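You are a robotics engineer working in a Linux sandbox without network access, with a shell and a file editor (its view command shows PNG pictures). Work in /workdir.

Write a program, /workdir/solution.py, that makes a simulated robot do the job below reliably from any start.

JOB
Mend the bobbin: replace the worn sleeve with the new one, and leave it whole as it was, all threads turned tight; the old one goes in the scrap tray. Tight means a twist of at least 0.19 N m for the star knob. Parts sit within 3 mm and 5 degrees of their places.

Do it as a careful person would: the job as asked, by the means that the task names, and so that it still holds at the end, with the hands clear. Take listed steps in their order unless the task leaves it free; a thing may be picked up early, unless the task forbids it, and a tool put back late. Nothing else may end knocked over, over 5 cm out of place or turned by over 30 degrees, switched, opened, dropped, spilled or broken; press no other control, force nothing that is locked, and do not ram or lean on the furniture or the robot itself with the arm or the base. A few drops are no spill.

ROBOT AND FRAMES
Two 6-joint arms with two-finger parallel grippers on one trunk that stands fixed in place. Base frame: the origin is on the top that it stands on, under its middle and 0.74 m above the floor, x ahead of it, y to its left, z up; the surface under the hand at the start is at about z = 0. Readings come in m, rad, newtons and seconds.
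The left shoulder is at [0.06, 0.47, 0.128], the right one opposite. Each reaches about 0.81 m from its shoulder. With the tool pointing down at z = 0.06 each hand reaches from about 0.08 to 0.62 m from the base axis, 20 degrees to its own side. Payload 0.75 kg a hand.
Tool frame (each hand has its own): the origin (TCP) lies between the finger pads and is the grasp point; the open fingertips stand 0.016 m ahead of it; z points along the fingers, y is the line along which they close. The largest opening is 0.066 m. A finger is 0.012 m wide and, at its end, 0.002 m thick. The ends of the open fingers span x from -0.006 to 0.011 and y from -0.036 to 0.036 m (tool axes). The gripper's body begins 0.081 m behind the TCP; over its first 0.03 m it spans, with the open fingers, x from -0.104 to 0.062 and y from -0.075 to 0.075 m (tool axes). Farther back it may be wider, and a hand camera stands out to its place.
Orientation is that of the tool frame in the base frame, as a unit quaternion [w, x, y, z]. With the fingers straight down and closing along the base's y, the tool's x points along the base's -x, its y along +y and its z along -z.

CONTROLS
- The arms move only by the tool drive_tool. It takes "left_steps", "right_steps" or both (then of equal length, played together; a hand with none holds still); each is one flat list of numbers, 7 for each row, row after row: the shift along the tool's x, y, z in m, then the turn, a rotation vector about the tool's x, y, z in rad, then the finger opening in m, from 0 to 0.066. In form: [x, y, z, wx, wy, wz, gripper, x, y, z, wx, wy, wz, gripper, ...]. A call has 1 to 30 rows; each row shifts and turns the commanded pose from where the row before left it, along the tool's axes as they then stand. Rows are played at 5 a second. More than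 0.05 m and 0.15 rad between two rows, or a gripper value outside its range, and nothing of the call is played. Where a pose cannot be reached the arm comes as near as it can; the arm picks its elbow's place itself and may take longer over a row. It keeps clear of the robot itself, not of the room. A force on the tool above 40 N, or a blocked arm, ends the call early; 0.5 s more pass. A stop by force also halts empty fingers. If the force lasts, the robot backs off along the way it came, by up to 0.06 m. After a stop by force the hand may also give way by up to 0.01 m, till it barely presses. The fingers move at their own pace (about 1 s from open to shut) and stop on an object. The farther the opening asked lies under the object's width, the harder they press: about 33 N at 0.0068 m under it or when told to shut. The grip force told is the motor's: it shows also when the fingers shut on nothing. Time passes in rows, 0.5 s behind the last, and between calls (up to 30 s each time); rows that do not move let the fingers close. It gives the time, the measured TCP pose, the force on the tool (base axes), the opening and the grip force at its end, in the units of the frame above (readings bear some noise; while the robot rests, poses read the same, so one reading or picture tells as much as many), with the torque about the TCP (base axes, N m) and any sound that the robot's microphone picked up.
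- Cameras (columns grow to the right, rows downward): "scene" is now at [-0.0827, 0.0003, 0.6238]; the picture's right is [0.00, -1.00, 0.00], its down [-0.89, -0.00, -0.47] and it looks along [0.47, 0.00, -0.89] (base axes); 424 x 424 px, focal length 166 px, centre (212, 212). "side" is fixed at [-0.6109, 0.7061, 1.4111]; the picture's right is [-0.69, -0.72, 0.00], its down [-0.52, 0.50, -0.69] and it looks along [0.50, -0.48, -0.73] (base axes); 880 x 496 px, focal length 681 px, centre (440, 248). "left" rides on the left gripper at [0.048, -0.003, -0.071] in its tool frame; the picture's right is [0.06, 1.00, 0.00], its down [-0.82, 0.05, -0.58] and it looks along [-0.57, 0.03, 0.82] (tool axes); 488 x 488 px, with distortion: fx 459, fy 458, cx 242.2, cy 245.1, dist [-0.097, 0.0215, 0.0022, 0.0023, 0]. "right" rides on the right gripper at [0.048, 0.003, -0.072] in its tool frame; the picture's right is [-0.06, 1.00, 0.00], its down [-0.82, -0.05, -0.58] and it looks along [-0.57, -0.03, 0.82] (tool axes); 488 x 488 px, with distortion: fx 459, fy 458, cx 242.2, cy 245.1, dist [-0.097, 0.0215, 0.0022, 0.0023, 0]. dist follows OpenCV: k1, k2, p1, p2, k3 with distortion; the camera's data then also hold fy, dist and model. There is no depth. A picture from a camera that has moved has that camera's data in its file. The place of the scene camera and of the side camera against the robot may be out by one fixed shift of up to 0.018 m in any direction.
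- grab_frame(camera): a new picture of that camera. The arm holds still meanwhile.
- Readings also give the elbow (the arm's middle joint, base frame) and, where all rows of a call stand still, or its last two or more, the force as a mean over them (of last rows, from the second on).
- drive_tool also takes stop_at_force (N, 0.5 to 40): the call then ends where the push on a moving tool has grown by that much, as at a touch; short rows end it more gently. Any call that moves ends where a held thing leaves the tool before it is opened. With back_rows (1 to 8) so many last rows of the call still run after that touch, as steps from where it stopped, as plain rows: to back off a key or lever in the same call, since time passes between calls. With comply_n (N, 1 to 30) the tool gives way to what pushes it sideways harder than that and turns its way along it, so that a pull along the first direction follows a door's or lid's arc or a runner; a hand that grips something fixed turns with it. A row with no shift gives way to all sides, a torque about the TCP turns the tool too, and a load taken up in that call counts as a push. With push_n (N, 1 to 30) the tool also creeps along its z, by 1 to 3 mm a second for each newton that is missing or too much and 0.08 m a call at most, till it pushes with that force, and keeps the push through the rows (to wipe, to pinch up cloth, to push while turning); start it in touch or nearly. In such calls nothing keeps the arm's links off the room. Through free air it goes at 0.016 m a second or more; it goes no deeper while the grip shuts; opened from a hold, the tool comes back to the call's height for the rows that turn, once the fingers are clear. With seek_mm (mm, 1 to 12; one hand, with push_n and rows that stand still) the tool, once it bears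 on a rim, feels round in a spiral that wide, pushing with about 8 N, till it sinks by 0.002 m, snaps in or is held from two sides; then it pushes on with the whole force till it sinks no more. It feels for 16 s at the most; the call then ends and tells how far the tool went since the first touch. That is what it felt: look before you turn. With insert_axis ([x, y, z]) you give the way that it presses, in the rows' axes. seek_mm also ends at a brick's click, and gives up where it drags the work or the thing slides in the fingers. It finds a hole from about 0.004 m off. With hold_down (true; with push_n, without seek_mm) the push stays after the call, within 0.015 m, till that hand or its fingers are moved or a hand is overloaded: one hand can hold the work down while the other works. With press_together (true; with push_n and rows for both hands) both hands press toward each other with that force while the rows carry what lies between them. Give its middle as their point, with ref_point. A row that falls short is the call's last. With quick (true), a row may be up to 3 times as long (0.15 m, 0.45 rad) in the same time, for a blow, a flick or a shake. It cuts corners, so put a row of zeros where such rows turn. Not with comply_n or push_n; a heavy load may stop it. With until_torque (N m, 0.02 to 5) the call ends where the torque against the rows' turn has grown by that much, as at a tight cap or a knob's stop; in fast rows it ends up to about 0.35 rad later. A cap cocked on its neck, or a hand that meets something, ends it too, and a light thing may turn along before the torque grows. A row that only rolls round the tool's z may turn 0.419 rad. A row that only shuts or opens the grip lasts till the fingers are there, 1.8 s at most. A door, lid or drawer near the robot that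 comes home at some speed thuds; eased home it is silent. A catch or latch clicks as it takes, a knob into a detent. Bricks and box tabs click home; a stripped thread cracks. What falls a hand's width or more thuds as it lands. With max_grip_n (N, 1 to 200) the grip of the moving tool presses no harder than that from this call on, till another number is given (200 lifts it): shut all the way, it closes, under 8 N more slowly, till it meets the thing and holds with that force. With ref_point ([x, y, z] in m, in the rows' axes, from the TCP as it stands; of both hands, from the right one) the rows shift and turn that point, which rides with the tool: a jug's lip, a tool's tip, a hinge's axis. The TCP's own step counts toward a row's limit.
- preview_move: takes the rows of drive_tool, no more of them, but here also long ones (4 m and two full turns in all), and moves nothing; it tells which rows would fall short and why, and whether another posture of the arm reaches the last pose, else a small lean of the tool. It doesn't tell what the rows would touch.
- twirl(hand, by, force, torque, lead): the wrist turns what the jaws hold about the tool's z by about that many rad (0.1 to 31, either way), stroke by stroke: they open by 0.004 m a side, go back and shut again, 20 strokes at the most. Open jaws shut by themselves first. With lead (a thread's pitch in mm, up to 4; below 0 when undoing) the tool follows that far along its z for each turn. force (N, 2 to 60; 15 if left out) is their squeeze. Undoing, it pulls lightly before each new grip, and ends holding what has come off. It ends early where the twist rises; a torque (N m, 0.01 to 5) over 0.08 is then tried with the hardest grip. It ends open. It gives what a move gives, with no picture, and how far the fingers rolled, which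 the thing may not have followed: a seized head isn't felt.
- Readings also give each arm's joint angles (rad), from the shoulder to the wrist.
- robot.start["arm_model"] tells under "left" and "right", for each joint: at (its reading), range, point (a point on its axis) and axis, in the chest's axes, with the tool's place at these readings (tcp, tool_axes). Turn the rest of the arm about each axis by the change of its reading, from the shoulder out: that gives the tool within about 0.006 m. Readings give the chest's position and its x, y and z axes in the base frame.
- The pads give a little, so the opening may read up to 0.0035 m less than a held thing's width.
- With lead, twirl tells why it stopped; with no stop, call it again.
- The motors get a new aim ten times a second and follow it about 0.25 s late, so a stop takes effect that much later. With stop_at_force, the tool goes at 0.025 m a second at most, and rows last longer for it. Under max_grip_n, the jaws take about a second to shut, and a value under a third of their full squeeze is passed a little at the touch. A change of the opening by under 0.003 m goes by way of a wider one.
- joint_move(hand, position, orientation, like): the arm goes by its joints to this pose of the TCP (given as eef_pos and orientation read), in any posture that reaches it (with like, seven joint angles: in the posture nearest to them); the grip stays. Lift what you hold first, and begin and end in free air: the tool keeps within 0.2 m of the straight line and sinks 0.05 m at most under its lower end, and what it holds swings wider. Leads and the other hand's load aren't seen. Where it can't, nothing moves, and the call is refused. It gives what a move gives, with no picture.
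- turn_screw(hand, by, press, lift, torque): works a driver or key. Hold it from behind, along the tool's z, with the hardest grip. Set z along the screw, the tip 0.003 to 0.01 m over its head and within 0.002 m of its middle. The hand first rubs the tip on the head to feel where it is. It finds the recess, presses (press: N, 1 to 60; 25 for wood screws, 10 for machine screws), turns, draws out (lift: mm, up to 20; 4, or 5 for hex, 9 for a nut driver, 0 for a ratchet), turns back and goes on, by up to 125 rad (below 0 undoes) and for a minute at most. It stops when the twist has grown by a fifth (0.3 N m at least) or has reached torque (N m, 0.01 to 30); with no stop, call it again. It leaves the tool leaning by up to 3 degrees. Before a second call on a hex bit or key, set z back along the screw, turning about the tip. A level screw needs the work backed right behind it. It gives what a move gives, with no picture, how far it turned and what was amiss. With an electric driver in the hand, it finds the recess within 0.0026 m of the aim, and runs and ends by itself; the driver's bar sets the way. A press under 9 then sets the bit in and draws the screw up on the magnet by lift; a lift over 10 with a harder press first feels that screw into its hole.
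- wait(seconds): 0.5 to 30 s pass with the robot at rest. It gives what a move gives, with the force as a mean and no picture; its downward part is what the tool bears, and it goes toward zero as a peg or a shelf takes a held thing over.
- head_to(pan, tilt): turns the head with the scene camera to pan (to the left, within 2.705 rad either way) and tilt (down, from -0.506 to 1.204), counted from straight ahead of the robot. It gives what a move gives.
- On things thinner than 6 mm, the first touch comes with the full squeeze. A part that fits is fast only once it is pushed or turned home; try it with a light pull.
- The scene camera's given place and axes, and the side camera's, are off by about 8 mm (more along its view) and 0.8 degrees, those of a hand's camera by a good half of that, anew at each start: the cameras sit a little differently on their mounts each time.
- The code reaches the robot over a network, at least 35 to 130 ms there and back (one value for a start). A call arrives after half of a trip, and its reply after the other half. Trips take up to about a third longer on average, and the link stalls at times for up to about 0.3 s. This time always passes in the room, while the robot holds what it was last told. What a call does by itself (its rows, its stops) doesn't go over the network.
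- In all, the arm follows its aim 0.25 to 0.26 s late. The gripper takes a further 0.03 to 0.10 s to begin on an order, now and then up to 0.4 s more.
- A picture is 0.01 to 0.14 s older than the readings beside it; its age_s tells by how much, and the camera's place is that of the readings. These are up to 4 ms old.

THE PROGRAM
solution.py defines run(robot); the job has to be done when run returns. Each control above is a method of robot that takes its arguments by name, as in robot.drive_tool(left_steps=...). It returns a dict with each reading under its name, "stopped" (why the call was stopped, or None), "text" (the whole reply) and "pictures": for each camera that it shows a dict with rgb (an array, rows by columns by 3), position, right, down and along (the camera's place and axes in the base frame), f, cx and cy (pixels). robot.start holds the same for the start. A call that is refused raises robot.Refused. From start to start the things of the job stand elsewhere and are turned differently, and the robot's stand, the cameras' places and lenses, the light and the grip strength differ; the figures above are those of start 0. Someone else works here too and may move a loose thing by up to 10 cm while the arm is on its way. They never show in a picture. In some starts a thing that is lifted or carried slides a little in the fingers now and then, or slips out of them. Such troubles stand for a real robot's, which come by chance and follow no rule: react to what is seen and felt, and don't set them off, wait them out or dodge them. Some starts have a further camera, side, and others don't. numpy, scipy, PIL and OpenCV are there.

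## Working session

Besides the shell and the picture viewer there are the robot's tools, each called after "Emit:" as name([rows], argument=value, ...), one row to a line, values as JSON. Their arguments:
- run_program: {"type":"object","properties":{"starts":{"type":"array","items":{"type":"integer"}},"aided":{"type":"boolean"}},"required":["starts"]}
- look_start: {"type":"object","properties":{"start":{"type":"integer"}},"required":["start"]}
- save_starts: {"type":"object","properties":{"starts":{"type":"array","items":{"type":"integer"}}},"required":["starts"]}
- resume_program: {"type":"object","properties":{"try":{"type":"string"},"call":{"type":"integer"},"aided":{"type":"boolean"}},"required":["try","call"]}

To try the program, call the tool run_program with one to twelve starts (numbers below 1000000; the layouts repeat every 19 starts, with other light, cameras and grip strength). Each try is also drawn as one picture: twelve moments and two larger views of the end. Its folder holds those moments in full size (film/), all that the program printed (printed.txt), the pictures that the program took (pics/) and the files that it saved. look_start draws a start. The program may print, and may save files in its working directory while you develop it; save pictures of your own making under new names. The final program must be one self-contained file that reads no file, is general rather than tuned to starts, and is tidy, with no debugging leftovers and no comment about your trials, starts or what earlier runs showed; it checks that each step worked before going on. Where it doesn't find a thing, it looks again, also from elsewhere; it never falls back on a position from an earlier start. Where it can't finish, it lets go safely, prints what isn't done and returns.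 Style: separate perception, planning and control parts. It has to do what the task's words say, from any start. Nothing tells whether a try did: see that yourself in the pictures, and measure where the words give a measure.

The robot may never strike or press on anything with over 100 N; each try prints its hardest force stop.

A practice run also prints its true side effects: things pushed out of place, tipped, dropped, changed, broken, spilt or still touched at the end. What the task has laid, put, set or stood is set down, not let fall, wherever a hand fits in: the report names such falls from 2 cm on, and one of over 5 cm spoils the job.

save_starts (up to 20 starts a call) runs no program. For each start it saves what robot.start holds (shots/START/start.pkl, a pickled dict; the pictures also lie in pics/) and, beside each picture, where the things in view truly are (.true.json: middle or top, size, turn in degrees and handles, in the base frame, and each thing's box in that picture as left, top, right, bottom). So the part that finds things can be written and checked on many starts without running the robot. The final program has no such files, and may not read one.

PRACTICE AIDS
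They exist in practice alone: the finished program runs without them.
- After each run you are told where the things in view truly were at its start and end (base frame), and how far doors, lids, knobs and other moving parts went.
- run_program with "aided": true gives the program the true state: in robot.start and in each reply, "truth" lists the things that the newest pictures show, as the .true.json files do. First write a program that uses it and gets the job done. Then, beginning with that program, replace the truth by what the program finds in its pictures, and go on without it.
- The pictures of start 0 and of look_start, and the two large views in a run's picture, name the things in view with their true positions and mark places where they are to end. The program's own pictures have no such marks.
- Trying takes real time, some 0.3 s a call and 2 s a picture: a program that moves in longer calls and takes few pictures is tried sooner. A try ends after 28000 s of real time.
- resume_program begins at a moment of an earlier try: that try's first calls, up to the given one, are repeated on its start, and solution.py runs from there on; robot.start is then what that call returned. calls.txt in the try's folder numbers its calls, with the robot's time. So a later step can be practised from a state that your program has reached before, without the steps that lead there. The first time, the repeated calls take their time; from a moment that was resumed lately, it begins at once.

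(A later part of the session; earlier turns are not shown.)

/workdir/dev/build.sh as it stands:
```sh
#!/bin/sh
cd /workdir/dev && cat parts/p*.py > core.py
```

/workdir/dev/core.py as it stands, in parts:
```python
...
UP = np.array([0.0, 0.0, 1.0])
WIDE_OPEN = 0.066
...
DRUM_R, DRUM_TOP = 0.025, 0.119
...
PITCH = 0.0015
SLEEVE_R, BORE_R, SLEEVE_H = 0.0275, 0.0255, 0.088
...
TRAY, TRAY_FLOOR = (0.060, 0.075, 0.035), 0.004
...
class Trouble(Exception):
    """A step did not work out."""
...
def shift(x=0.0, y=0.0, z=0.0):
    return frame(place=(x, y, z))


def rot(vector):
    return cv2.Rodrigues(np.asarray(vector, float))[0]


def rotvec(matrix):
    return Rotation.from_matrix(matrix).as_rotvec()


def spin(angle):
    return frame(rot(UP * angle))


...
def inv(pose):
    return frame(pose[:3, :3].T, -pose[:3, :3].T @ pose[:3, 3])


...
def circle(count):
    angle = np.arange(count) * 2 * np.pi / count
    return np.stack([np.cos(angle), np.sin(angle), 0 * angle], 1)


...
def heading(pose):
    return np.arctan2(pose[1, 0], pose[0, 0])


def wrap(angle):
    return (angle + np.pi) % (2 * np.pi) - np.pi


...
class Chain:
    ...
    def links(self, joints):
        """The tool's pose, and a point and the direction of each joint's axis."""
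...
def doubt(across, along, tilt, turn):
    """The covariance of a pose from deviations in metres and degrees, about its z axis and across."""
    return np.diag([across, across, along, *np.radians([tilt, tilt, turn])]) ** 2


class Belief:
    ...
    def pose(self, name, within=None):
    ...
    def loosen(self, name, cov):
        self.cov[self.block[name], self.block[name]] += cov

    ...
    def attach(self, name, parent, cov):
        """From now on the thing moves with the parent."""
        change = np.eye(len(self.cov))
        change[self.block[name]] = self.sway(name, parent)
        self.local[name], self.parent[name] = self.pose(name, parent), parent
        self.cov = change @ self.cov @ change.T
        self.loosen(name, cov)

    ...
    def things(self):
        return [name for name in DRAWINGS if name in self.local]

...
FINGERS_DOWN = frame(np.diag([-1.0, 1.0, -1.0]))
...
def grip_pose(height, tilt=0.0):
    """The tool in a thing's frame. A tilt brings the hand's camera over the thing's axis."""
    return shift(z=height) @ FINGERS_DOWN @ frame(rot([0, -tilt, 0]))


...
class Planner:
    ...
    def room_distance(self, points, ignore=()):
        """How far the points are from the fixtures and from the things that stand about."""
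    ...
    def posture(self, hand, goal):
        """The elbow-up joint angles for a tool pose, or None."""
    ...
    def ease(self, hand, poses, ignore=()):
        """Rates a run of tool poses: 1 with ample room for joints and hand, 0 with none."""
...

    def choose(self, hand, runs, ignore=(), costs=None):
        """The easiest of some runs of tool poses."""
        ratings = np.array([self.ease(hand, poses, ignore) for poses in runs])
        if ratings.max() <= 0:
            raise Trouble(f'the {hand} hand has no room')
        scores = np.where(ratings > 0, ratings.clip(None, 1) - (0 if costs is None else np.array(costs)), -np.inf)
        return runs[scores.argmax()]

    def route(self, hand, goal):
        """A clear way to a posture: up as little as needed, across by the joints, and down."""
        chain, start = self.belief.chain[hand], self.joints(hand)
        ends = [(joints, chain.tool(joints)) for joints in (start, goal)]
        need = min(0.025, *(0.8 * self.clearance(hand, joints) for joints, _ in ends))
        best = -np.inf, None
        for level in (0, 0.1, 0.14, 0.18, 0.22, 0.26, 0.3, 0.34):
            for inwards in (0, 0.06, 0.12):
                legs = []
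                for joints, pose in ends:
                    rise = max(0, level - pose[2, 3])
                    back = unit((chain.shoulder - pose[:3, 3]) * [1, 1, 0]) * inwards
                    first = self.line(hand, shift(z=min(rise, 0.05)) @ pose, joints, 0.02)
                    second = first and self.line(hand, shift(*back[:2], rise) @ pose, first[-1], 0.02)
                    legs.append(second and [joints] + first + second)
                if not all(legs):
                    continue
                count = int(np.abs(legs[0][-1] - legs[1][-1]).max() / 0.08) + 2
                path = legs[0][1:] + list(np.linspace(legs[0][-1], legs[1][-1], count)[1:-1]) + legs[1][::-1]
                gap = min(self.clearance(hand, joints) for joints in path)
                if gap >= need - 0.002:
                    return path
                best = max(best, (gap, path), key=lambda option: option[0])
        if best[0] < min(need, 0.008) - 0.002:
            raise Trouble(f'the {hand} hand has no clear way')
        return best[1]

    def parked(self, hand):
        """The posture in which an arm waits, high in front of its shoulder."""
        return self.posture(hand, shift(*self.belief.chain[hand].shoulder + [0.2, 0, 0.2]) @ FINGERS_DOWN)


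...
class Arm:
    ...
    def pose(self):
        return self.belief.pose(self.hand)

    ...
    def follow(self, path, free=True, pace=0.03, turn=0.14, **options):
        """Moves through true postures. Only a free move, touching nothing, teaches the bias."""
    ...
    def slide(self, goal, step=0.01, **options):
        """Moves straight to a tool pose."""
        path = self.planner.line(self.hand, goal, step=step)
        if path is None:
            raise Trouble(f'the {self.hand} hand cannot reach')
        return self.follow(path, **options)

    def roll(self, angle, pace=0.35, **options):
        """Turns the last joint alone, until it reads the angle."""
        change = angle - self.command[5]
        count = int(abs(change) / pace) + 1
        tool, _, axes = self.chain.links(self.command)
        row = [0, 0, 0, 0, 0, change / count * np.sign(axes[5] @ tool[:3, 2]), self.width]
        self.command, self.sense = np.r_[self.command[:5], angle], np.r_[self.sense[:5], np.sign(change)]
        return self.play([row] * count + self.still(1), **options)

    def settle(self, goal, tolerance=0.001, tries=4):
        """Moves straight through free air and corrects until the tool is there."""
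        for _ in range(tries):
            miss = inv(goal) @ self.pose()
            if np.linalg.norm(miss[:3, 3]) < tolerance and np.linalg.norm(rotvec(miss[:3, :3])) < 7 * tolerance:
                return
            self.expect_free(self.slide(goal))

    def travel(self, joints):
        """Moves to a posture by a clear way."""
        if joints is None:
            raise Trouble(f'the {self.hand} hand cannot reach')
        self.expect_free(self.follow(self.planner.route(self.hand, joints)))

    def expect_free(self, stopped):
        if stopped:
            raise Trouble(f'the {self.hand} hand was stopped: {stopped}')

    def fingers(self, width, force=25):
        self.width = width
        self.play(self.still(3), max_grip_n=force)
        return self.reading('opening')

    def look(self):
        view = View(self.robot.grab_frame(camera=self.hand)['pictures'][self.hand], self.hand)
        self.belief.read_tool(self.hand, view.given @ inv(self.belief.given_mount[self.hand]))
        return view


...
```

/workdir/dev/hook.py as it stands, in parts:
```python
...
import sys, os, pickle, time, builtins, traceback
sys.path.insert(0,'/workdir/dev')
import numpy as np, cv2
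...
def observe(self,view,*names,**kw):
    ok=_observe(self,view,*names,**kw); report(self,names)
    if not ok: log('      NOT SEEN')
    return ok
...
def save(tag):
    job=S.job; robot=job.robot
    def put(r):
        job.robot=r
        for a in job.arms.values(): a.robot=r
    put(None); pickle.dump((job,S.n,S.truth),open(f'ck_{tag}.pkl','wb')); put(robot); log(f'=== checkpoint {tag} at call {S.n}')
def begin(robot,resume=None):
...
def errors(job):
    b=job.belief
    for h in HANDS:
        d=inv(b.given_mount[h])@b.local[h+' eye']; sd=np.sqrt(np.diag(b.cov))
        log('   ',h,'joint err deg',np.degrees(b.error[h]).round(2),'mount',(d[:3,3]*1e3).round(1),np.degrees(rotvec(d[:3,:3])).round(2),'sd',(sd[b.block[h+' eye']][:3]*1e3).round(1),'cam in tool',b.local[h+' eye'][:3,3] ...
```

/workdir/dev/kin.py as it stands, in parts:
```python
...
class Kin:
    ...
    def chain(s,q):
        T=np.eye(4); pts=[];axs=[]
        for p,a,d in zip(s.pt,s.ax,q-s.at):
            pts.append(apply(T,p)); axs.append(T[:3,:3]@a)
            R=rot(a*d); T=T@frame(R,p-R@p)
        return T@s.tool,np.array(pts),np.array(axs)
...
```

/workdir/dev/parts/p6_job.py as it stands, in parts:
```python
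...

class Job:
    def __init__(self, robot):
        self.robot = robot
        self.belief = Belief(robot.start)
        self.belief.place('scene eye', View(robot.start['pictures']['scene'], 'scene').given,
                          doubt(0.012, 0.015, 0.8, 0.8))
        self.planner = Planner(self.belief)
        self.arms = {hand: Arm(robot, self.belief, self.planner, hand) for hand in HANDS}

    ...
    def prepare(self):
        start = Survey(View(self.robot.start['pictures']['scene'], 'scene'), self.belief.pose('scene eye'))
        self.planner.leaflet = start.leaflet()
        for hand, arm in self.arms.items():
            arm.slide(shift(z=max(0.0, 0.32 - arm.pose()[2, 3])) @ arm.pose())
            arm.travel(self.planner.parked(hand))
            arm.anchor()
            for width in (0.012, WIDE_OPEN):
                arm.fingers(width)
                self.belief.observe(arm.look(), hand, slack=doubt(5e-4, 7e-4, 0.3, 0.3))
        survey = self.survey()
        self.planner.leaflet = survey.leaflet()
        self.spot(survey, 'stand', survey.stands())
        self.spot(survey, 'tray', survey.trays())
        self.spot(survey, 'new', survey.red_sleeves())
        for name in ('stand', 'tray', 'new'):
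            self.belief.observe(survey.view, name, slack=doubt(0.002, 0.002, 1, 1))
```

```bash
cd /workdir; grep -v "worn:" runs/009_start0/log.txt | grep -E "joint_move|>>|bias|sign|tool in|knob:|fit right|roll -?5|g 0 |stand:" | cut -c1-215 | sed 's/stand+worn+knob/swk/' | head -120
```

```text
[4] joint_move {'hand': 'left', 'position': [0.259831985415955, 0.46986081967498966, 0.3303397319604461], 'orientation': [0.006248545114137107, 8.079781260244928e-07, 0.9999790250267907, -0.0017044617252257887], 'li
[11] joint_move {'hand': 'right', 'position': [0.2589309875300523, -0.47110885997717555, 0.3313667722116371], 'orientation': [0.005071764518685083, 0.0011215232450497378, 0.9999827579652797, -0.002739190104909615], 
   fit right 13 right 0.90 n=104 each [0.9] |u| 0.7 [-2.2 -0.2  1.8][-0.1 -0.1 -0.1] 0.04s
   fit right 15 right 0.92 n=104 each [0.92] |u| 0.9 [-0.2 -0.1  0.5][-0.1  0.  -0.4] 0.08s
      stand: [ 0.2287 -0.0302  0.0665] tilt 0.00 yaw -0  | true [0.215, -0.03, 0.067] tilt 0 yaw -90.0
    left joint err deg [0. 0. 0. 0. 0. 0.] mount [ 2.9 -3.6 -4.9] [0.05 0.46 0.27] sd [0.6 0.6 0.6] cam in tool [ 0.0533 -0.0009 -0.0738] bias [ 9.  3. -6. -8.  2.  6.]
    right joint err deg [0. 0. 0. 0. 0. 0.] mount [ 0.4 -0.5 -3.1] [ 0.05 -0.25  0.16] sd [0.6 0.6 0.6] cam in tool [ 0.0502  0.0036 -0.074 ] bias [ 7.  7. -6. -1.  5.  2.]
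   fit right 19 swk 0.75 n=244 each [0.91, 0.77, 0.64] |u| 1.7 [-1.9 -5.  -1.5][-1.1 -1.9 -2.1] [-2.9 -4.5 -1.5][-1.1 -1.9 -2.1] [-5.9 -2.6 -1.6][-1.1 -1.9 -2.2] 0.10s
      stand: [ 0.2171 -0.0271  0.0665] tilt 0.02 yaw -2  | true [0.215, -0.03, 0.067] tilt 0 yaw -90.0
      knob: [ 0.217  -0.0271  0.135 ] tilt 0.01 yaw -2 | in stand: [ -0.    0.  118.9] ax [ 0. -0.  1.] | true [0.215, -0.03, 0.135] tilt 0 yaw -90.0
   fit right 22 swk 0.74 n=262 each [0.91, 0.76, 0.61] |u| 1.3 [-1.2  0.6  0.4][-0.  -0.1 -0.1] [-1.2  0.7  0.3][-0.  -0.1 -0.1] [-1.4  0.6  0.4][-0.  -0.1  0. ] 0.09s
      stand: [ 0.2182 -0.0274  0.0665] tilt 0.02 yaw -1  | true [0.215, -0.03, 0.067] tilt 0 yaw -90.0
      knob: [ 0.2182 -0.0274  0.135 ] tilt 0.03 yaw -1 | in stand: [ -0.   -0.  118.9] ax [ 0. -0.  1.] | true [0.215, -0.03, 0.135] tilt 0 yaw -90.0
   fit right 25 swk 0.70 n=241 each [0.9, 0.7, 0.59] |u| 1.4 [ 0.1 -0.4  0.2][ 0.1 -0.1 -0. ] [ 0.  -0.4  0.2][ 0.2 -0.1 -0. ] [-0.1 -0.8  0.2][ 0.2 -0.1  0. ] 0.09s
      stand: [ 0.2186 -0.0285  0.0665] tilt 0.02 yaw -0  | true [0.215, -0.03, 0.067] tilt 0 yaw -90.0
      knob: [ 0.2186 -0.0285  0.1349] tilt 0.04 yaw -0 | in stand: [ -0.   -0.  118.9] ax [ 0.    -0.001  1.   ] | true [0.215, -0.03, 0.135] tilt 0 yaw -90.0
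    left joint err deg [0. 0. 0. 0. 0. 0.] mount [ 2.9 -3.6 -4.9] [0.05 0.46 0.27] sd [0.6 0.6 0.6] cam in tool [ 0.0533 -0.0009 -0.0738] bias [ 9.  3. -6. -8.  2.  6.]
    right joint err deg [-1.16  0.06 -0.22  2.16 -0.16 -3.21] mount [ 0.6 -0.8 -3.4] [ 0.03 -0.29  0.12] sd [0.4 0.5 0.5] cam in tool [ 0.0506  0.0038 -0.0741] bias [ -3. -22.   2.  -1.  -2.  -5.]
sign 1.0
   fit right 33 swk 0.66 n=209 each [0.89, 0.75, 0.52] |u| 0.8 [-0.2  0.6  0.4][ 0.  0. -0.] [-0.2  0.6  0.4][-0.  0. -0.] [-0.3  0.5  0.4][0. 0. 0.] 0.09s
      stand: [ 0.2184 -0.0285  0.0665] tilt 0.03 yaw -0  | true [0.215, -0.03, 0.067] tilt 0 yaw -90.0
      knob: [ 0.2184 -0.0286  0.1349] tilt 0.05 yaw -0 | in stand: [ -0.   -0.  118.9] ax [ 0.    -0.001  1.   ] | true [0.215, -0.03, 0.135] tilt 0 yaw -90.0
tool in stand [ -0.4722  -0.1702 146.4579] [-0.0023 -0.0022 -1.    ]
[37] t=82.9 right rows 17 sum [0. 0. 0.] roll -5.49 g 0.0  -> [0.2161, -0.0292, 0.147] j7 -2.733 F [2.0, 5.4, 7.6] T [-0.22, 0.02, -0.09] op 0.0386 21.5 
tool in stand [  0.1244  -0.5676 147.1625] [-0.0037 -0.0028 -1.    ]
      knob: [ 0.2184 -0.0286  0.1349] tilt 0.05 yaw -0 | in stand: [ -0.   -0.  118.9] ax [ 0.    -0.001  1.   ] | true [0.215, -0.03, 0.136] tilt 0 yaw -135.0
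      stand: [ 0.2184 -0.0285  0.0665] tilt 0.03 yaw -0  | true [0.215, -0.03, 0.067] tilt 0 yaw -90.0
   fit right 39 swk 0.65 n=211 each [0.88, 0.75, 0.51] |u| 1.0 [0.  0.2 0. ][-0.   0.   0.1] [0.  0.3 0.1][-0.   0.   0.1] [-0.3  0.3  0.1][-0.  -0.1  0.2] 0.08s
      stand: [ 0.2181 -0.0285  0.0665] tilt 0.03 yaw -1  | true [0.215, -0.03, 0.067] tilt 0 yaw -90.0
      knob: [ 0.218  -0.0285  0.1362] tilt 0.05 yaw -45 | in stand: [ -0.1   0.  120.2] ax [-0.001  0.     1.   ] | true [0.215, -0.03, 0.136] tilt 0 yaw -135.0
[40] t=88.7 right rows 17 sum [0. 0. 0.] roll 5.50 g 0.066  -> [0.2156, -0.0303, 0.1449] j7 2.756 F [0.7, 0.0, 2.1] T [-0.02, 0.09, -0.02] op 0.0654 0.0 
   fit right 43 swk 0.67 n=209 each [0.91, 0.77, 0.52] |u| 0.5 [0.  0.1 0.1][ 0. -0. -0.] [0.1 0.2 0.1][-0. -0. -0.] [0.  0.  0.1][ 0.  0. -0.] 0.15s
      stand: [ 0.218  -0.0285  0.0665] tilt 0.03 yaw -1  | true [0.215, -0.03, 0.067] tilt 0 yaw -90.0
      knob: [ 0.2179 -0.0285  0.1362] tilt 0.06 yaw -45 | in stand: [ -0.    0.  120.2] ax [-0. -0.  1.] | true [0.215, -0.03, 0.136] tilt 0 yaw -135.0
tool in stand [ -0.172    0.3046 148.4535] [-0.0001  0.0018 -1.    ]
[45] t=97.5 right rows 17 sum [0. 0. 0.] roll -5.50 g 0.0  -> [0.2182, -0.0258, 0.1508] j7 -2.737 F [2.2, 2.9, -0.2] T [-0.15, 0.15, -0.08] op 0.0379 19.3 
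tool in stand [  2.0374   2.594  150.8426] [ 0.0029  0.0177 -0.9998]
      knob: [ 0.2179 -0.0285  0.1362] tilt 0.06 yaw -45 | in stand: [ -0.    0.  120.2] ax [-0. -0.  1.] | true [0.215, -0.029, 0.138] tilt 0 yaw 171.0
      stand: [ 0.218  -0.0285  0.0665] tilt 0.03 yaw -1  | true [0.215, -0.029, 0.067] tilt 0 yaw -90.0
   fit right 47 swk 0.67 n=227 each [0.88, 0.75, 0.51] |u| 1.7 [0.2 0.3 0. ][-0.  -0.   0.2] [0.2 0.3 0. ][-0.   0.   0.2] [-0.4  0.2 -0.1][ 0.1 -0.1 -8.5] 0.15s
      stand: [ 0.218  -0.0283  0.0665] tilt 0.02 yaw -1  | true [0.215, -0.029, 0.067] tilt 0 yaw -90.0
      knob: [ 0.2179 -0.0282  0.1374] tilt 0.12 yaw -99 | in stand: [ -0.1   0.1 121.4] ax [-0.002  0.001  1.   ] | true [0.215, -0.029, 0.138] tilt 0 yaw 171.0
[48] t=103.3 right rows 17 sum [0. 0. 0.] roll 5.50 g 0.066  -> [0.2154, -0.0259, 0.1512] j7 2.756 F [0.7, -0.9, -2.4] T [0.09, 0.01, 0.01] op 0.0658 0.1 
   fit right 51 swk 0.65 n=199 each [0.91, 0.76, 0.52] |u| 1.1 [0.  0.6 0.1][ 0.   0.  -0.1] [0.1 0.6 0.1][ 0.   0.  -0.1] [-0.5  0.1  0.1][-0.   0.1 -0.1] 0.08s
      stand: [ 0.2179 -0.0278  0.0665] tilt 0.02 yaw -1  | true [0.215, -0.029, 0.067] tilt 0 yaw -90.0
      knob: [ 0.2178 -0.0277  0.1374] tilt 0.10 yaw -99 | in stand: [ -0.    0.1 121.4] ax [-0.001  0.     1.   ] | true [0.215, -0.029, 0.138] tilt 0 yaw 171.0
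tool in stand [ -0.4096  -0.0336 148.6617] [-0.0052  0.0004 -1.    ]
[54] t=113.1 right rows 17 sum [0. 0. 0.] roll -5.50 g 0.0  -> [0.218, -0.0253, 0.1495] j7 -2.73 F [0.0, 0.2, 0.9] T [0.04, 0.23, -0.06] op 0.0387 25.3 
tool in stand [  1.5096   2.4697 149.469 ] [-0.001   0.0114 -0.9999]
      knob: [ 0.2178 -0.0277  0.1374] tilt 0.10 yaw -99 | in stand: [ -0.    0.1 121.4] ax [-0.001  0.     1.   ] | true [0.215, -0.029, 0.139] tilt 0 yaw 118.0
      stand: [ 0.2179 -0.0278  0.0665] tilt 0.02 yaw -1  | true [0.215, -0.029, 0.067] tilt 0 yaw -90.0
   fit right 56 swk 0.67 n=224 each [0.88, 0.78, 0.51] |u| 1.3 [-0.1 -0.2  0. ][-0.   0.   0.1] [-0.1 -0.2  0. ][-0.   0.   0.1] [0.1 0.1 0.3][ 0.1  0.  -8.2] 0.09s
      stand: [ 0.2178 -0.0279  0.0665] tilt 0.02 yaw -1  | true [0.215, -0.029, 0.067] tilt 0 yaw -90.0
      knob: [ 0.2178 -0.0278  0.1389] tilt 0.16 yaw -152 | in stand: [ -0.    0.1 122.9] ax [-0.002  0.     1.   ] | true [0.215, -0.029, 0.139] tilt 0 yaw 118.0
[57] t=118.8 right rows 17 sum [0. 0. 0.] roll 5.50 g 0.066  -> [0.2179, -0.0259, 0.1479] j7 2.758 F [2.4, 5.2, 2.2] T [-0.19, 0.05, 0.01] op 0.0653 0.2 
   fit right 62 swk 0.65 n=199 each [0.9, 0.8, 0.49] |u| 0.8 [ 0.2  0.2 -0.1][-0.  0.  0.] [ 0.3  0.2 -0.1][-0.  0.  0.] [-0.3 -0.1 -0.2][-0. -0.  0.] 0.14s
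      stand: [ 0.2181 -0.0277  0.0665] tilt 0.02 yaw -1  | true [0.215, -0.029, 0.067] tilt 0 yaw -90.0
      knob: [ 0.218  -0.0276  0.1388] tilt 0.14 yaw -152 | in stand: [ -0.    0.1 122.8] ax [-0.002  0.     1.   ] | true [0.215, -0.029, 0.139] tilt 0 yaw 118.0
tool in stand [  0.2871  -0.5942 150.7587] [ 0.0019 -0.0016 -1.    ]
[64] t=129.8 right rows 17 sum [0. 0. 0.] roll -5.50 g 0.0  -> [0.2173, -0.0265, 0.1524] j7 -2.737 F [2.4, 5.0, 0.3] T [-0.13, -0.11, -0.06] op 0.0416 21.4 
tool in stand [  0.6481   1.1342 152.3364] [ 0.007   0.0089 -0.9999]
      knob: [ 0.218  -0.0276  0.1388] tilt 0.14 yaw -152 | in stand: [ -0.    0.1 122.8] ax [-0.002  0.     1.   ] | true [0.215, -0.029, 0.14] tilt 0 yaw 71.0
      stand: [ 0.2181 -0.0277  0.0665] tilt 0.02 yaw -1  | true [0.215, -0.029, 0.067] tilt 0 yaw -90.0
   fit right 66 swk 0.68 n=222 each [0.86, 0.79, 0.53] |u| 0.8 [-0.1 -0.2 -0. ][-0.  0.  0.] [-0.  -0.2 -0. ][-0.  0.  0.] [-0.1  0.1  0.1][ 0. -0. -3.] 0.18s
      stand: [ 0.2181 -0.0278  0.0665] tilt 0.02 yaw -1  | true [0.215, -0.029, 0.067] tilt 0 yaw -90.0
      knob: [ 0.2181 -0.0276  0.1402] tilt 0.15 yaw 160 | in stand: [  0.1   0.2 124.2] ax [-0.002  0.001  1.   ] | true [0.215, -0.029, 0.14] tilt 0 yaw 71.0
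[67] t=135.6 right rows 17 sum [0. 0. 0.] roll 5.50 g 0.066  -> [0.2168, -0.0263, 0.1547] j7 2.758 F [0.1, 1.3, -1.3] T [0.13, 0.04, 0.01] op 0.0658 0.1 
   fit right 71 swk 0.66 n=201 each [0.89, 0.77, 0.53] |u| 0.5 [-0.1 -0.1  0.1][ 0. -0. -0.] [-0.1 -0.1  0.1][ 0. -0. -0.] [0.1 0.2 0. ][-0.  -0.  -0.1] 0.20s
      stand: [ 0.2179 -0.0279  0.0665] tilt 0.02 yaw -1  | true [0.215, -0.029, 0.067] tilt 0 yaw -90.0
      knob: [ 0.2179 -0.0277  0.1402] tilt 0.12 yaw 160 | in stand: [  0.    0.2 124.2] ax [-0.002  0.     1.   ] | true [0.215, -0.029, 0.14] tilt 0 yaw 71.0
tool in stand [  0.03    -0.6582 151.8657] [ 0.0032 -0.0029 -1.    ]
[73] t=145.4 right rows 17 sum [0. 0. 0.] roll -5.49 g 0.0  -> [0.2163, -0.0284, 0.1532] j7 -2.731 F [-2.4, -3.1, 4.9] T [-0.14, -0.31, -0.04] op 0.0427 21.8 
tool in stand [ -0.2565  -0.5119 153.0991] [-0.0015 -0.006  -1.    ]
      knob: [ 0.2179 -0.0277  0.1402] tilt 0.12 yaw 160 | in stand: [  0.    0.2 124.2] ax [-0.002  0.     1.   ] | true [0.215, -0.029, 0.142] tilt 0 yaw 25.0
      stand: [ 0.2179 -0.0279  0.0665] tilt 0.02 yaw -1  | true [0.215, -0.029, 0.067] tilt 0 yaw -90.0
   fit right 75 swk 0.66 n=216 each [0.89, 0.69, 0.54] |u| 0.7 [ 0.   0.2 -0. ][ 0. -0.  0.] [-0.   0.2  0. ][0. 0. 0.] [ 0.2 -0.1 -0.1][-0.1 -0.  -0.8] 0.08s
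      stand: [ 0.2179 -0.0278  0.0665] tilt 0.02 yaw -1  | true [0.215, -0.029, 0.067] tilt 0 yaw -90.0
      knob: [ 0.2178 -0.0276  0.1413] tilt 0.16 yaw 114 | in stand: [  0.    0.2 125.4] ax [-0.002 -0.     1.   ] | true [0.215, -0.029, 0.142] tilt 0 yaw 25.0
[76] t=151.2 right rows 17 sum [0. 0. 0.] roll 5.50 g 0.066  -> [0.2167, -0.0275, 0.1517] j7 2.756 F [0.8, 0.5, 2.4] T [-0.27, 0.02, -0.05] op 0.0657 0.0 
   fit right 81 swk 0.66 n=202 each [0.87, 0.73, 0.54] |u| 0.5 [-0.1  0.1  0. ][ 0.  0. -0.] [-0.1  0.1  0.1][ 0.  0. -0.] [ 0.1  0.1 -0.1][ 0.  -0.  -0.1] 0.08s
      stand: [ 0.2178 -0.0277  0.0665] tilt 0.02 yaw -1  | true [0.215, -0.029, 0.067] tilt 0 yaw -90.0
      knob: [ 0.2178 -0.0276  0.1412] tilt 0.14 yaw 114 | in stand: [ -0.    0.2 125.3] ax [-0.002 -0.001  1.   ] | true [0.215, -0.029, 0.142] tilt 0 yaw 25.0
tool in stand [  0.403    0.2124 154.0737] [ 0.0036  0.0037 -1.    ]
[87] t=167.1 right rows 17 sum [0. 0. 0.] roll -5.50 g 0.0  -> [0.2162, -0.0284, 0.1543] j7 -2.728 F [1.5, 3.6, 7.6] T [-0.22, -0.01, -0.07] op 0.0395 21.2 
tool in stand [ -0.3106  -0.6826 154.1758] [-0.0006 -0.0037 -1.    ]
      knob: [ 0.2178 -0.0276  0.1412] tilt 0.14 yaw 114 | in stand: [ -0.    0.2 125.3] ax [-0.002 -0.001  1.   ] | true [0.215, -0.029, 0.143] tilt 0 yaw -19.0
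      stand: [ 0.2178 -0.0277  0.0665] tilt 0.02 yaw -1  | true [0.215, -0.029, 0.067] tilt 0 yaw -90.0
   fit right 89 swk 0.66 n=215 each [0.88, 0.7, 0.55] |u| 0.3 [ 0.  -0.1 -0. ][-0. -0.  0.] [ 0.  -0.1 -0. ][-0.  0.  0.] [-0.1 -0.   0. ][-0.   0.   0.7] 0.09s
      stand: [ 0.2179 -0.0277  0.0665] tilt 0.02 yaw -1  | true [0.215, -0.029, 0.067] tilt 0 yaw -90.0
      knob: [ 0.2178 -0.0276  0.1426] tilt 0.16 yaw 70 | in stand: [ -0.    0.2 126.7] ax [-0.002 -0.     1.   ] | true [0.215, -0.029, 0.143] tilt 0 yaw -19.0
[90] t=173.3 right rows 17 sum [0. 0. 0.] roll 5.50 g 0.066  -> [0.2154, -0.0287, 0.1514] j7 2.758 F [2.2, 4.7, 2.9] T [-0.24, 0.05, 0.02] op 0.0659 0.0 
   fit right 92 swk 0.65 n=208 each [0.89, 0.69, 0.56] |u| 0.5 [ 0.  -0.   0.1][ 0. -0.  0.] [0.  0.  0.1][ 0. -0.  0.] [-0.1  0.  -0. ][-0.  -0.   0.2] 0.14s
      stand: [ 0.2178 -0.0278  0.0665] tilt 0.02 yaw -1  | true [0.215, -0.029, 0.067] tilt 0 yaw -90.0
      knob: [ 0.2177 -0.0277  0.1426] tilt 0.20 yaw 70 | in stand: [ -0.    0.1 126.6] ax [-0.003 -0.001  1.   ] | true [0.215, -0.029, 0.143] tilt 0 yaw -19.0
tool in stand [ -0.5216  -0.3646 155.2074] [ 0.0011 -0.005  -1.    ]
[94] t=180.9 right rows 17 sum [0. 0. 0.] roll -5.50 g 0.0  -> [0.2166, -0.0275, 0.1566] j7 -2.733 F [1.0, 5.4, -0.5] T [-0.07, 0.03, -0.03] op 0.0379 21.5 
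tool in stand [  0.096    0.3087 156.4531] [ 0.0004 -0.0009 -1.    ]
      knob: [ 0.2177 -0.0277  0.1426] tilt 0.20 yaw 70 | in stand: [ -0.    0.1 126.6] ax [-0.003 -0.001  1.   ] | true [0.215, -0.029, 0.144] tilt 0 yaw -66.0
      stand: [ 0.2178 -0.0278  0.0665] tilt 0.02 yaw -1  | true [0.215, -0.029, 0.067] tilt 0 yaw -90.0
   fit right 96 swk 0.65 n=219 each [0.86, 0.68, 0.54] |u| 0.8 [ 0.2 -0.  -0.1][-0. -0. -0.] [ 0.2 -0.  -0.1][-0.  0. -0.] [ 0.2 -0.2 -0.1][-0.  -0.  -1.6] 0.09s
      stand: [ 0.2181 -0.0278  0.0665] tilt 0.02 yaw -1  | true [0.215, -0.029, 0.067] tilt 0 yaw -90.0
      knob: [ 0.218  -0.0277  0.1438] tilt 0.23 yaw 24 | in stand: [  0.    0.1 127.8] ax [-0.004 -0.     1.   ] | true [0.215, -0.029, 0.144] tilt 0 yaw -66.0
[97] t=186.7 right rows 17 sum [0. 0. 0.] roll 5.50 g 0.066  -> [0.2167, -0.0278, 0.157] j7 2.761 F [1.0, 4.1, 0.6] T [-0.06, 0.08, 0.01] op 0.0657 0.0 
   fit right 100 swk 0.62 n=216 each [0.87, 0.69, 0.5] |u| 0.6 [-0.   0.1  0.1][ 0.  0. -0.] [-0.   0.2  0.1][ 0.  0. -0.] [0.1 0.  0.1][ 0.  0. -0.] 0.08s
      stand: [ 0.2182 -0.0277  0.0665] tilt 0.02 yaw -1  | true [0.215, -0.029, 0.067] tilt 0 yaw -90.0
      knob: [ 0.2182 -0.0276  0.1438] tilt 0.19 yaw 24 | in stand: [  0.1   0.1 127.9] ax [-0.003 -0.     1.   ] | true [0.215, -0.029, 0.144] tilt 0 yaw -66.0
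tool in stand [  0.1698   0.261  155.4622] [ 0.0008  0.0007 -1.    ]
[103] t=196.5 right rows 17 sum [0. 0. 0.] roll -5.49 g 0.0  -> [0.2163, -0.0279, 0.1547] j7 -2.737 F [-1.7, -1.5, 2.0] T [0.09, -0.12, -0.03] op 0.0417 22.5 
tool in stand [ -0.3422  -0.1492 154.545 ] [ 0.0003 -0.0053 -1.    ]
      knob: [ 0.2182 -0.0276  0.1438] tilt 0.19 yaw 24 | in stand: [  0.1   0.1 127.9] ax [-0.003 -0.     1.   ] | true [0.216, -0.029, 0.144] tilt 0 yaw -112.0
      stand: [ 0.2182 -0.0277  0.0665] tilt 0.02 yaw -1  | true [0.215, -0.029, 0.067] tilt 0 yaw -90.0
   fit right 105 swk 0.61 n=217 each [0.85, 0.67, 0.48] |u| 2.1 [-0.1 -0.1 -0.1][-0.  0. -0.] [-0.1 -0.2 -0.1][-0.  0. -0.] [ 0.1  0.1 -1.5][-0.  -0.  -1.1] 0.20s
      stand: [ 0.2181 -0.0278  0.0665] tilt 0.02 yaw -1  | true [0.215, -0.029, 0.067] tilt 0 yaw -90.0
      knob: [ 0.2182 -0.0276  0.1439] tilt 0.21 yaw -22 | in stand: [  0.2   0.2 127.9] ax [-0.003 -0.001  1.   ] | true [0.216, -0.029, 0.144] tilt 0 yaw -112.0
[106] t=202.4 right rows 17 sum [0. 0. 0.] roll 5.50 g 0.066  -> [0.2178, -0.0277, 0.154] j7 2.761 F [-0.4, -3.9, -0.9] T [0.22, 0.02, 0.01] op 0.0662 0.1 
   fit right 111 swk 0.63 n=206 each [0.9, 0.72, 0.51] |u| 0.8 [ 0.   0.3 -0.1][ 0.   0.  -0.1] [ 0.1  0.3 -0. ][ 0.   0.  -0.1] [-0.   0.4 -0.2][-0.   0.1 -0.2] 0.07s
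      stand: [ 0.2182 -0.0276  0.0665] tilt 0.02 yaw -1  | true [0.215, -0.029, 0.067] tilt 0 yaw -90.0
      knob: [ 0.2183 -0.0273  0.1438] tilt 0.16 yaw -22 | in stand: [  0.2   0.3 127.9] ax [-0.002 -0.001  1.   ] | true [0.216, -0.029, 0.144] tilt 0 yaw -112.0
tool in stand [  0.4892  -0.4293 156.1163] [ 0.0029 -0.0033 -1.    ]
[115] t=215.9 right rows 17 sum [0. 0. 0.] roll -5.50 g 0.0  -> [0.2161, -0.028, 0.1557] j7 -2.731 F [-0.4, 0.1, 2.6] T [0.17, -0.08, 0.01] op 0.043 23.0 
```

```bash
cd /workdir; cat > dev/edit.py <<'E'
def sub(p,a,b):
    p='/workdir/dev/parts/'+[f for f in __import__('os').listdir('/workdir/dev/parts') if f.startswith(p)][0]
    s=open(p).read(); assert s.count(a)==1,(p,s.count(a),a); open(p,'w').write(s.replace(a,b))
def between(p,a,z,b):
    p='/workdir/dev/parts/'+[f for f in __import__('os').listdir('/workdir/dev/parts') if f.startswith(p)][0]
    s=open(p).read(); assert s.count(a)==1,(p,s.count(a),a); i=s.index(a); j=s.index(z,i+1) if z else len(s); open(p,'w').write(s[:i]+b+s[j:])
E
python3 - <<'E'
import sys; sys.path.insert(0,'dev')
from edit import *
sub('p4','rot([0, -tilt, 0])','rot([0, tilt, 0])')
sub('p0','''def wrap(angle):''','''def headed(pose, angle):
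    """The pose turned about its own z axis so that its x axis heads this way in the room."""
    return pose @ spin(angle - heading(pose))


def wrap(angle):''')
between('p4','    def choose(','    def route(','''    def choose(self, hand, base, grip, heights, ignore=()):
        """The best heading for the hand to move along a frame's axis, with this grip on it."""
        options = []
        for angle in np.radians(np.arange(0, 360, 10)):
            poses = [headed(base, angle) @ shift(z=height) @ grip for height in heights]
            rating = self.ease(hand, poses, ignore)
            if rating > 0:
                effort = np.abs(self.posture(hand, poses[0]) - self.joints(hand)).sum()
                options.append((min(rating, 1) - 0.03 * effort, angle))
        if not options:
            raise Trouble(f'the {hand} hand has no room')
        return max(options)[1]

    def free_spot(self, hand, name, grip):
        """A place on the table, near the stand and well clear of all else, to leave a thing."""
        stand, shoulder = self.belief.pose('stand')[:3, 3], self.belief.chain[hand].shoulder
        spots = np.vstack([stand * [1, 1, 0] + circle(24) * radius for radius in (0.15, 0.18, 0.21, 0.25)])
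        room = self.room_distance(spots + 0.01 * UP, ('stand',))
        reach = np.linalg.norm((spots - shoulder)[:, :2], axis=1)
        scores = room.clip(None, 0.12) - 0.4 * abs(reach - 0.38) - 0.2 * np.linalg.norm(spots - stand, axis=1)
        for index in np.argsort(-scores):
            if spots[index, 0] > 0.06 and room[index] > 0.05:
                try:
                    self.choose(hand, shift(*spots[index]), grip, (0.06, 0))
                    return shift(*spots[index])
                except Trouble:
                    continue
        raise Trouble(f'there is no room for the {name}')

''')
between('p5','    def settle(','    def travel(','''    def settle(self, goal, across=0.001, height=0.003, tries=4):
        """Moves straight through free air and corrects until the tool is there."""
        for _ in range(tries):
            miss, turn = self.pose()[:3, 3] - goal[:3, 3], rotvec((inv(goal) @ self.pose())[:3, :3])
            if np.hypot(*miss[:2]) < across and abs(miss[2]) < height and np.linalg.norm(turn) < 8 * across:
                return
            self.expect_free(self.slide(goal))

''')
between('p5','    def travel(','    def expect_free(','''    def travel(self, goal):
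        """Moves to a tool pose by a clear way."""
        joints = self.planner.posture(self.hand, goal)
        if joints is None:
            raise Trouble(f'the {self.hand} hand cannot reach')
        self.expect_free(self.follow(self.planner.route(self.hand, joints)))

    def park(self):
        """Goes to wait high in front of its shoulder, out of the way and of the scene camera's view."""
        goal = shift(*self.chain.shoulder + [0.2, 0, 0.2]) @ FINGERS_DOWN
        if np.linalg.norm(self.pose()[:3, 3] - goal[:3, 3]) > 0.03:
            self.travel(goal)

''')
between('p4','    def parked(',None,'\n')
sub('p6','arm.travel(self.planner.parked(hand))','arm.park()')
E
cat >> dev/parts/p6_job.py <<'E'

    # ---- Skills ---------------------------------------------------------------------------------

    def bobbin(self):
        return ['stand'] + [name for name in self.belief.things() if self.belief.parent[name] == 'stand']

    def see(self, arm, *names):
        if not self.belief.observe(arm.look(), *names):
            raise Trouble(f'the {names[-1]} is not where it was')

    def close_on(self, arm, name):
        low, high = GRIP_WIDTH[name]
        if not low < arm.fingers(0) < high:
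            raise Trouble(f'the grip on the {name} failed')

    def hold(self, arm, name):
        self.belief.attach(name, arm.hand, doubt(0.002, 0.001, 1.5, 4))
        self.see(arm, name)

    def check_hold(self, arm, name):
        self.belief.loosen(name, doubt(0.001, 0.002, 1, 1))
        view = arm.look()
        if not self.belief.observe(view, name):
            raise Trouble(f'the {name} slipped')
        return view

    def tool_for(self, name, pose):
        """The tool pose that puts the held thing at a pose."""
        return pose @ inv(self.belief.local[name])

    def set_down(self, arm, name, spot):
        grip = inv(self.belief.local[name])
        spot = headed(spot, self.planner.choose(arm.hand, spot, grip, (0.06, 0), ('tray',)))
        arm.travel(self.tool_for(name, spot @ shift(z=0.045)))
        self.check_hold(arm, name)
        arm.settle(self.tool_for(name, spot @ shift(z=0.008)), 0.002, 0.002)
        arm.slide(self.tool_for(name, spot @ shift(z=-0.003)), free=False, pace=0.003)
        self.belief.attach(name, None, doubt(0.002, 0.002, 1, 3))
        arm.fingers(WIDE_OPEN)
        arm.slide(shift(z=0.05) @ arm.pose())
        self.see(arm, name)

    def knob_arm(self):
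        stand = self.belief.pose('stand')[:3, 3]
        return min(self.arms.values(), key=lambda arm: np.linalg.norm(arm.chain.shoulder - stand))

    def study_bobbin(self, arm):
        """Looks at the bobbin from three sides, which also shows up the arm's errors."""
        away = self.belief.pose('stand')[:3, 3] - arm.chain.shoulder
        for turn, height in ((0, 0.21), (2, 0.195), (-2, 0.195)):
            axis = headed(self.belief.pose('stand'), np.arctan2(away[1], away[0]) + turn)
            arm.travel(axis @ shift(x=-0.03) @ grip_pose(height))
            self.see(arm, *self.bobbin())

    def over_knob(self, arm, height=0.0):
        """The tool pose on the stud's axis for a grip on the knob, with the roll as it is."""
        goal = self.belief.pose('stand') @ shift(z=self.belief.local['knob'][2, 3] + height) @ KNOB_GRIP
        return goal @ spin(heading(inv(goal) @ arm.pose()))

    def grip_knob(self, arm, side):
        """Winds the open hand back towards one end of its roll and shuts it between the lobes."""
        phase = heading(self.belief.pose('knob', arm.hand))
        sign = arm.roll_sign()
        now = self.belief.joints[arm.hand][5] * sign
        spare = (side * (side * ROLL_END - now - phase)) % (np.pi / 3)
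        arm.roll(sign * side * (ROLL_END - spare))
        arm.settle(self.over_knob(arm))
        self.close_on(arm, 'knob')

    def turn_knob(self, arm, side):
        """One stroke towards one end of the roll. Returns how much the knob rose."""
        before, roll = self.belief.local['knob'][2, 3], self.belief.joints[arm.hand][5]
        arm.roll(arm.roll_sign() * side * ROLL_END)
        turned = (self.belief.joints[arm.hand][5] - roll) * arm.roll_sign()
        arm.fingers(WIDE_OPEN)
        self.belief.local['knob'] = self.belief.local['knob'] @ shift(z=-turned / 2 / np.pi * PITCH) @ spin(-turned)
        self.belief.loosen('knob', doubt(2e-4, 0.001, 0.2, 6))
        self.belief.loosen('stand', doubt(5e-4, 1e-5, 0.02, 0.5))
        self.see(arm, *self.bobbin())
        return self.belief.local['knob'][2, 3] - before

    def unscrew_knob(self):
        arm = self.knob_arm()
        self.study_bobbin(arm)
        arm.settle(self.over_knob(arm, 0.04), 0.002)
        arm.settle(self.over_knob(arm), 0.002)
        for _ in range(16):
            self.grip_knob(arm, 1)
            rise = self.turn_knob(arm, -1)
            if rise < 0.0004 and self.belief.local['knob'][2, 3] > DRUM_TOP + 0.006:
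                break
        self.grip_knob(arm, 0.3)

    def take_sleeve(self, arm, name, lift):
        heading_ = self.planner.choose(arm.hand, self.belief.pose(name), SLEEVE_GRIP, (0.07, 0, lift), (name, 'stand'))
        names = self.bobbin() if self.belief.parent[name] == 'stand' else [name]

        def goal(height):
            return headed(self.belief.pose(name), heading_) @ shift(z=height) @ SLEEVE_GRIP
        arm.travel(goal(0.075))
        self.see(arm, *names)
        arm.settle(goal(0.045), 0.002)
        self.see(arm, *names)
        arm.settle(goal(0.04))
        arm.settle(goal(0))
        self.see(arm, *names)
        self.close_on(arm, name)
        self.hold(arm, name)
E
python3 - <<'E'
import sys; sys.path.insert(0,'/workdir/dev')
from edit import *
sub('p6','class Job:','''KNOB_GRIP = grip_pose(0.028)
SLEEVE_GRIP = grip_pose(SLEEVE_H - 0.018, np.radians(31))
GRIP_WIDTH = {'knob': (0.033, 0.046), 'worn': (0.048, 0.059), 'new': (0.048, 0.059)}
ROLL_END = 2.8


class Job:''')
sub('p5','''    def roll(self''','''    def roll_sign(self):
        tool, _, axes = self.chain.links(self.command)
        return np.sign(axes[5] @ tool[:3, 2])

    def roll(self''')
sub('p5','''        tool, _, axes = self.chain.links(self.command)
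        row = [0, 0, 0, 0, 0, change / count * np.sign(axes[5] @ tool[:3, 2]), self.width]''','''        row = [0, 0, 0, 0, 0, change / count * self.roll_sign(), self.width]''')
sub('p6','        self.grip_knob(arm, 0.3)\n','        self.grip_knob(arm, -1)\n')
E
dev/build.sh; cat > solution.py <<'E'
import sys; sys.path.insert(0,'/workdir/dev')
from hook import *
def run(robot):
    job=begin(robot); b=job.belief; P=job.planner
    job.prepare(); errors(job); save('ready')
    job.unscrew_knob(); arm=job.knob_arm(); save('free')
    job.hold(arm,'knob')
    arm.slide(shift(z=0.025)@arm.pose(),pace=0.005)
    v=job.check_hold(arm,'knob'); b.observe(v,'stand','worn')
    job.set_down(arm,'knob',P.free_spot(arm.hand,'knob',inv(b.local['knob'])))
    arm.park(); save('aside')
    arm=job.arms['left']
    job.take_sleeve(arm,'worn',0.12); save('gripped')
    for k in range(4):
        arm.slide(shift(z=0.03)@arm.pose(),free=False,pace=0.006)
        v=job.check_hold(arm,'worn'); b.observe(v,'stand')
    save('pulled'); errors(job)
    job.set_down(arm,'worn',b.pose('tray')@shift(z=TRAY_FLOOR))
    save('scrapped')
    away=b.pose('stand')[:3,3]-arm.chain.shoulder
    for turn,tilt,back,h in ((0,0,.03,.2),(1,0,.04,.19),(0,-.5,.07,.16),(0,-.7,.08,.11),(3.14-.5,.54,0,.2)):
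        arm.travel(headed(b.pose('stand'),np.arctan2(away[1],away[0])+turn)@shift(x=-back)@grip_pose(h,tilt))
        b.observe(arm.look(),'stand')
    arm.park(); save('bare')
E
```

```text
(no output)
```

Emit:
run_program(starts=[0], aided=true)

```text
start 0: the program ran to its end; ended at 337 s after 153 calls; force stops 0; side effects: none; picture: runs/010_start0/film.png
truly, at the start (base frame, m): new sleeve middle [0.248, -0.271, 0.044], turned -35.0 degrees; star knob middle [0.215, -0.03, 0.135], turned -90.0 degrees; worn sleeve middle [0.215, -0.03, 0.074], turned -90.0 degrees; drum scrap top [0.215, 0.2, 0.004], turned -87.0 degrees; bobbin stand middle [0.215, -0.03, 0.067], turned -90.0 degrees; scrap tray middle [0.215, 0.2, 0.018], turned -87.0 degrees; leaflet middle [0.548, -0.406, 0.133], turned -87.0 degrees
truly, at the end (base frame, m): new sleeve middle [0.248, -0.271, 0.044], turned -35.0 degrees; star knob middle [0.111, -0.137, 0.016], turned 91.0 degrees; worn sleeve middle [0.215, 0.207, 0.048], turned -121.0 degrees; drum scrap top [0.215, 0.2, 0.004], turned -87.0 degrees; leaflet middle [0.548, -0.406, 0.133], turned -87.0 degrees; scrap tray middle [0.215, 0.2, 0.018], turned -87.0 degrees
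```

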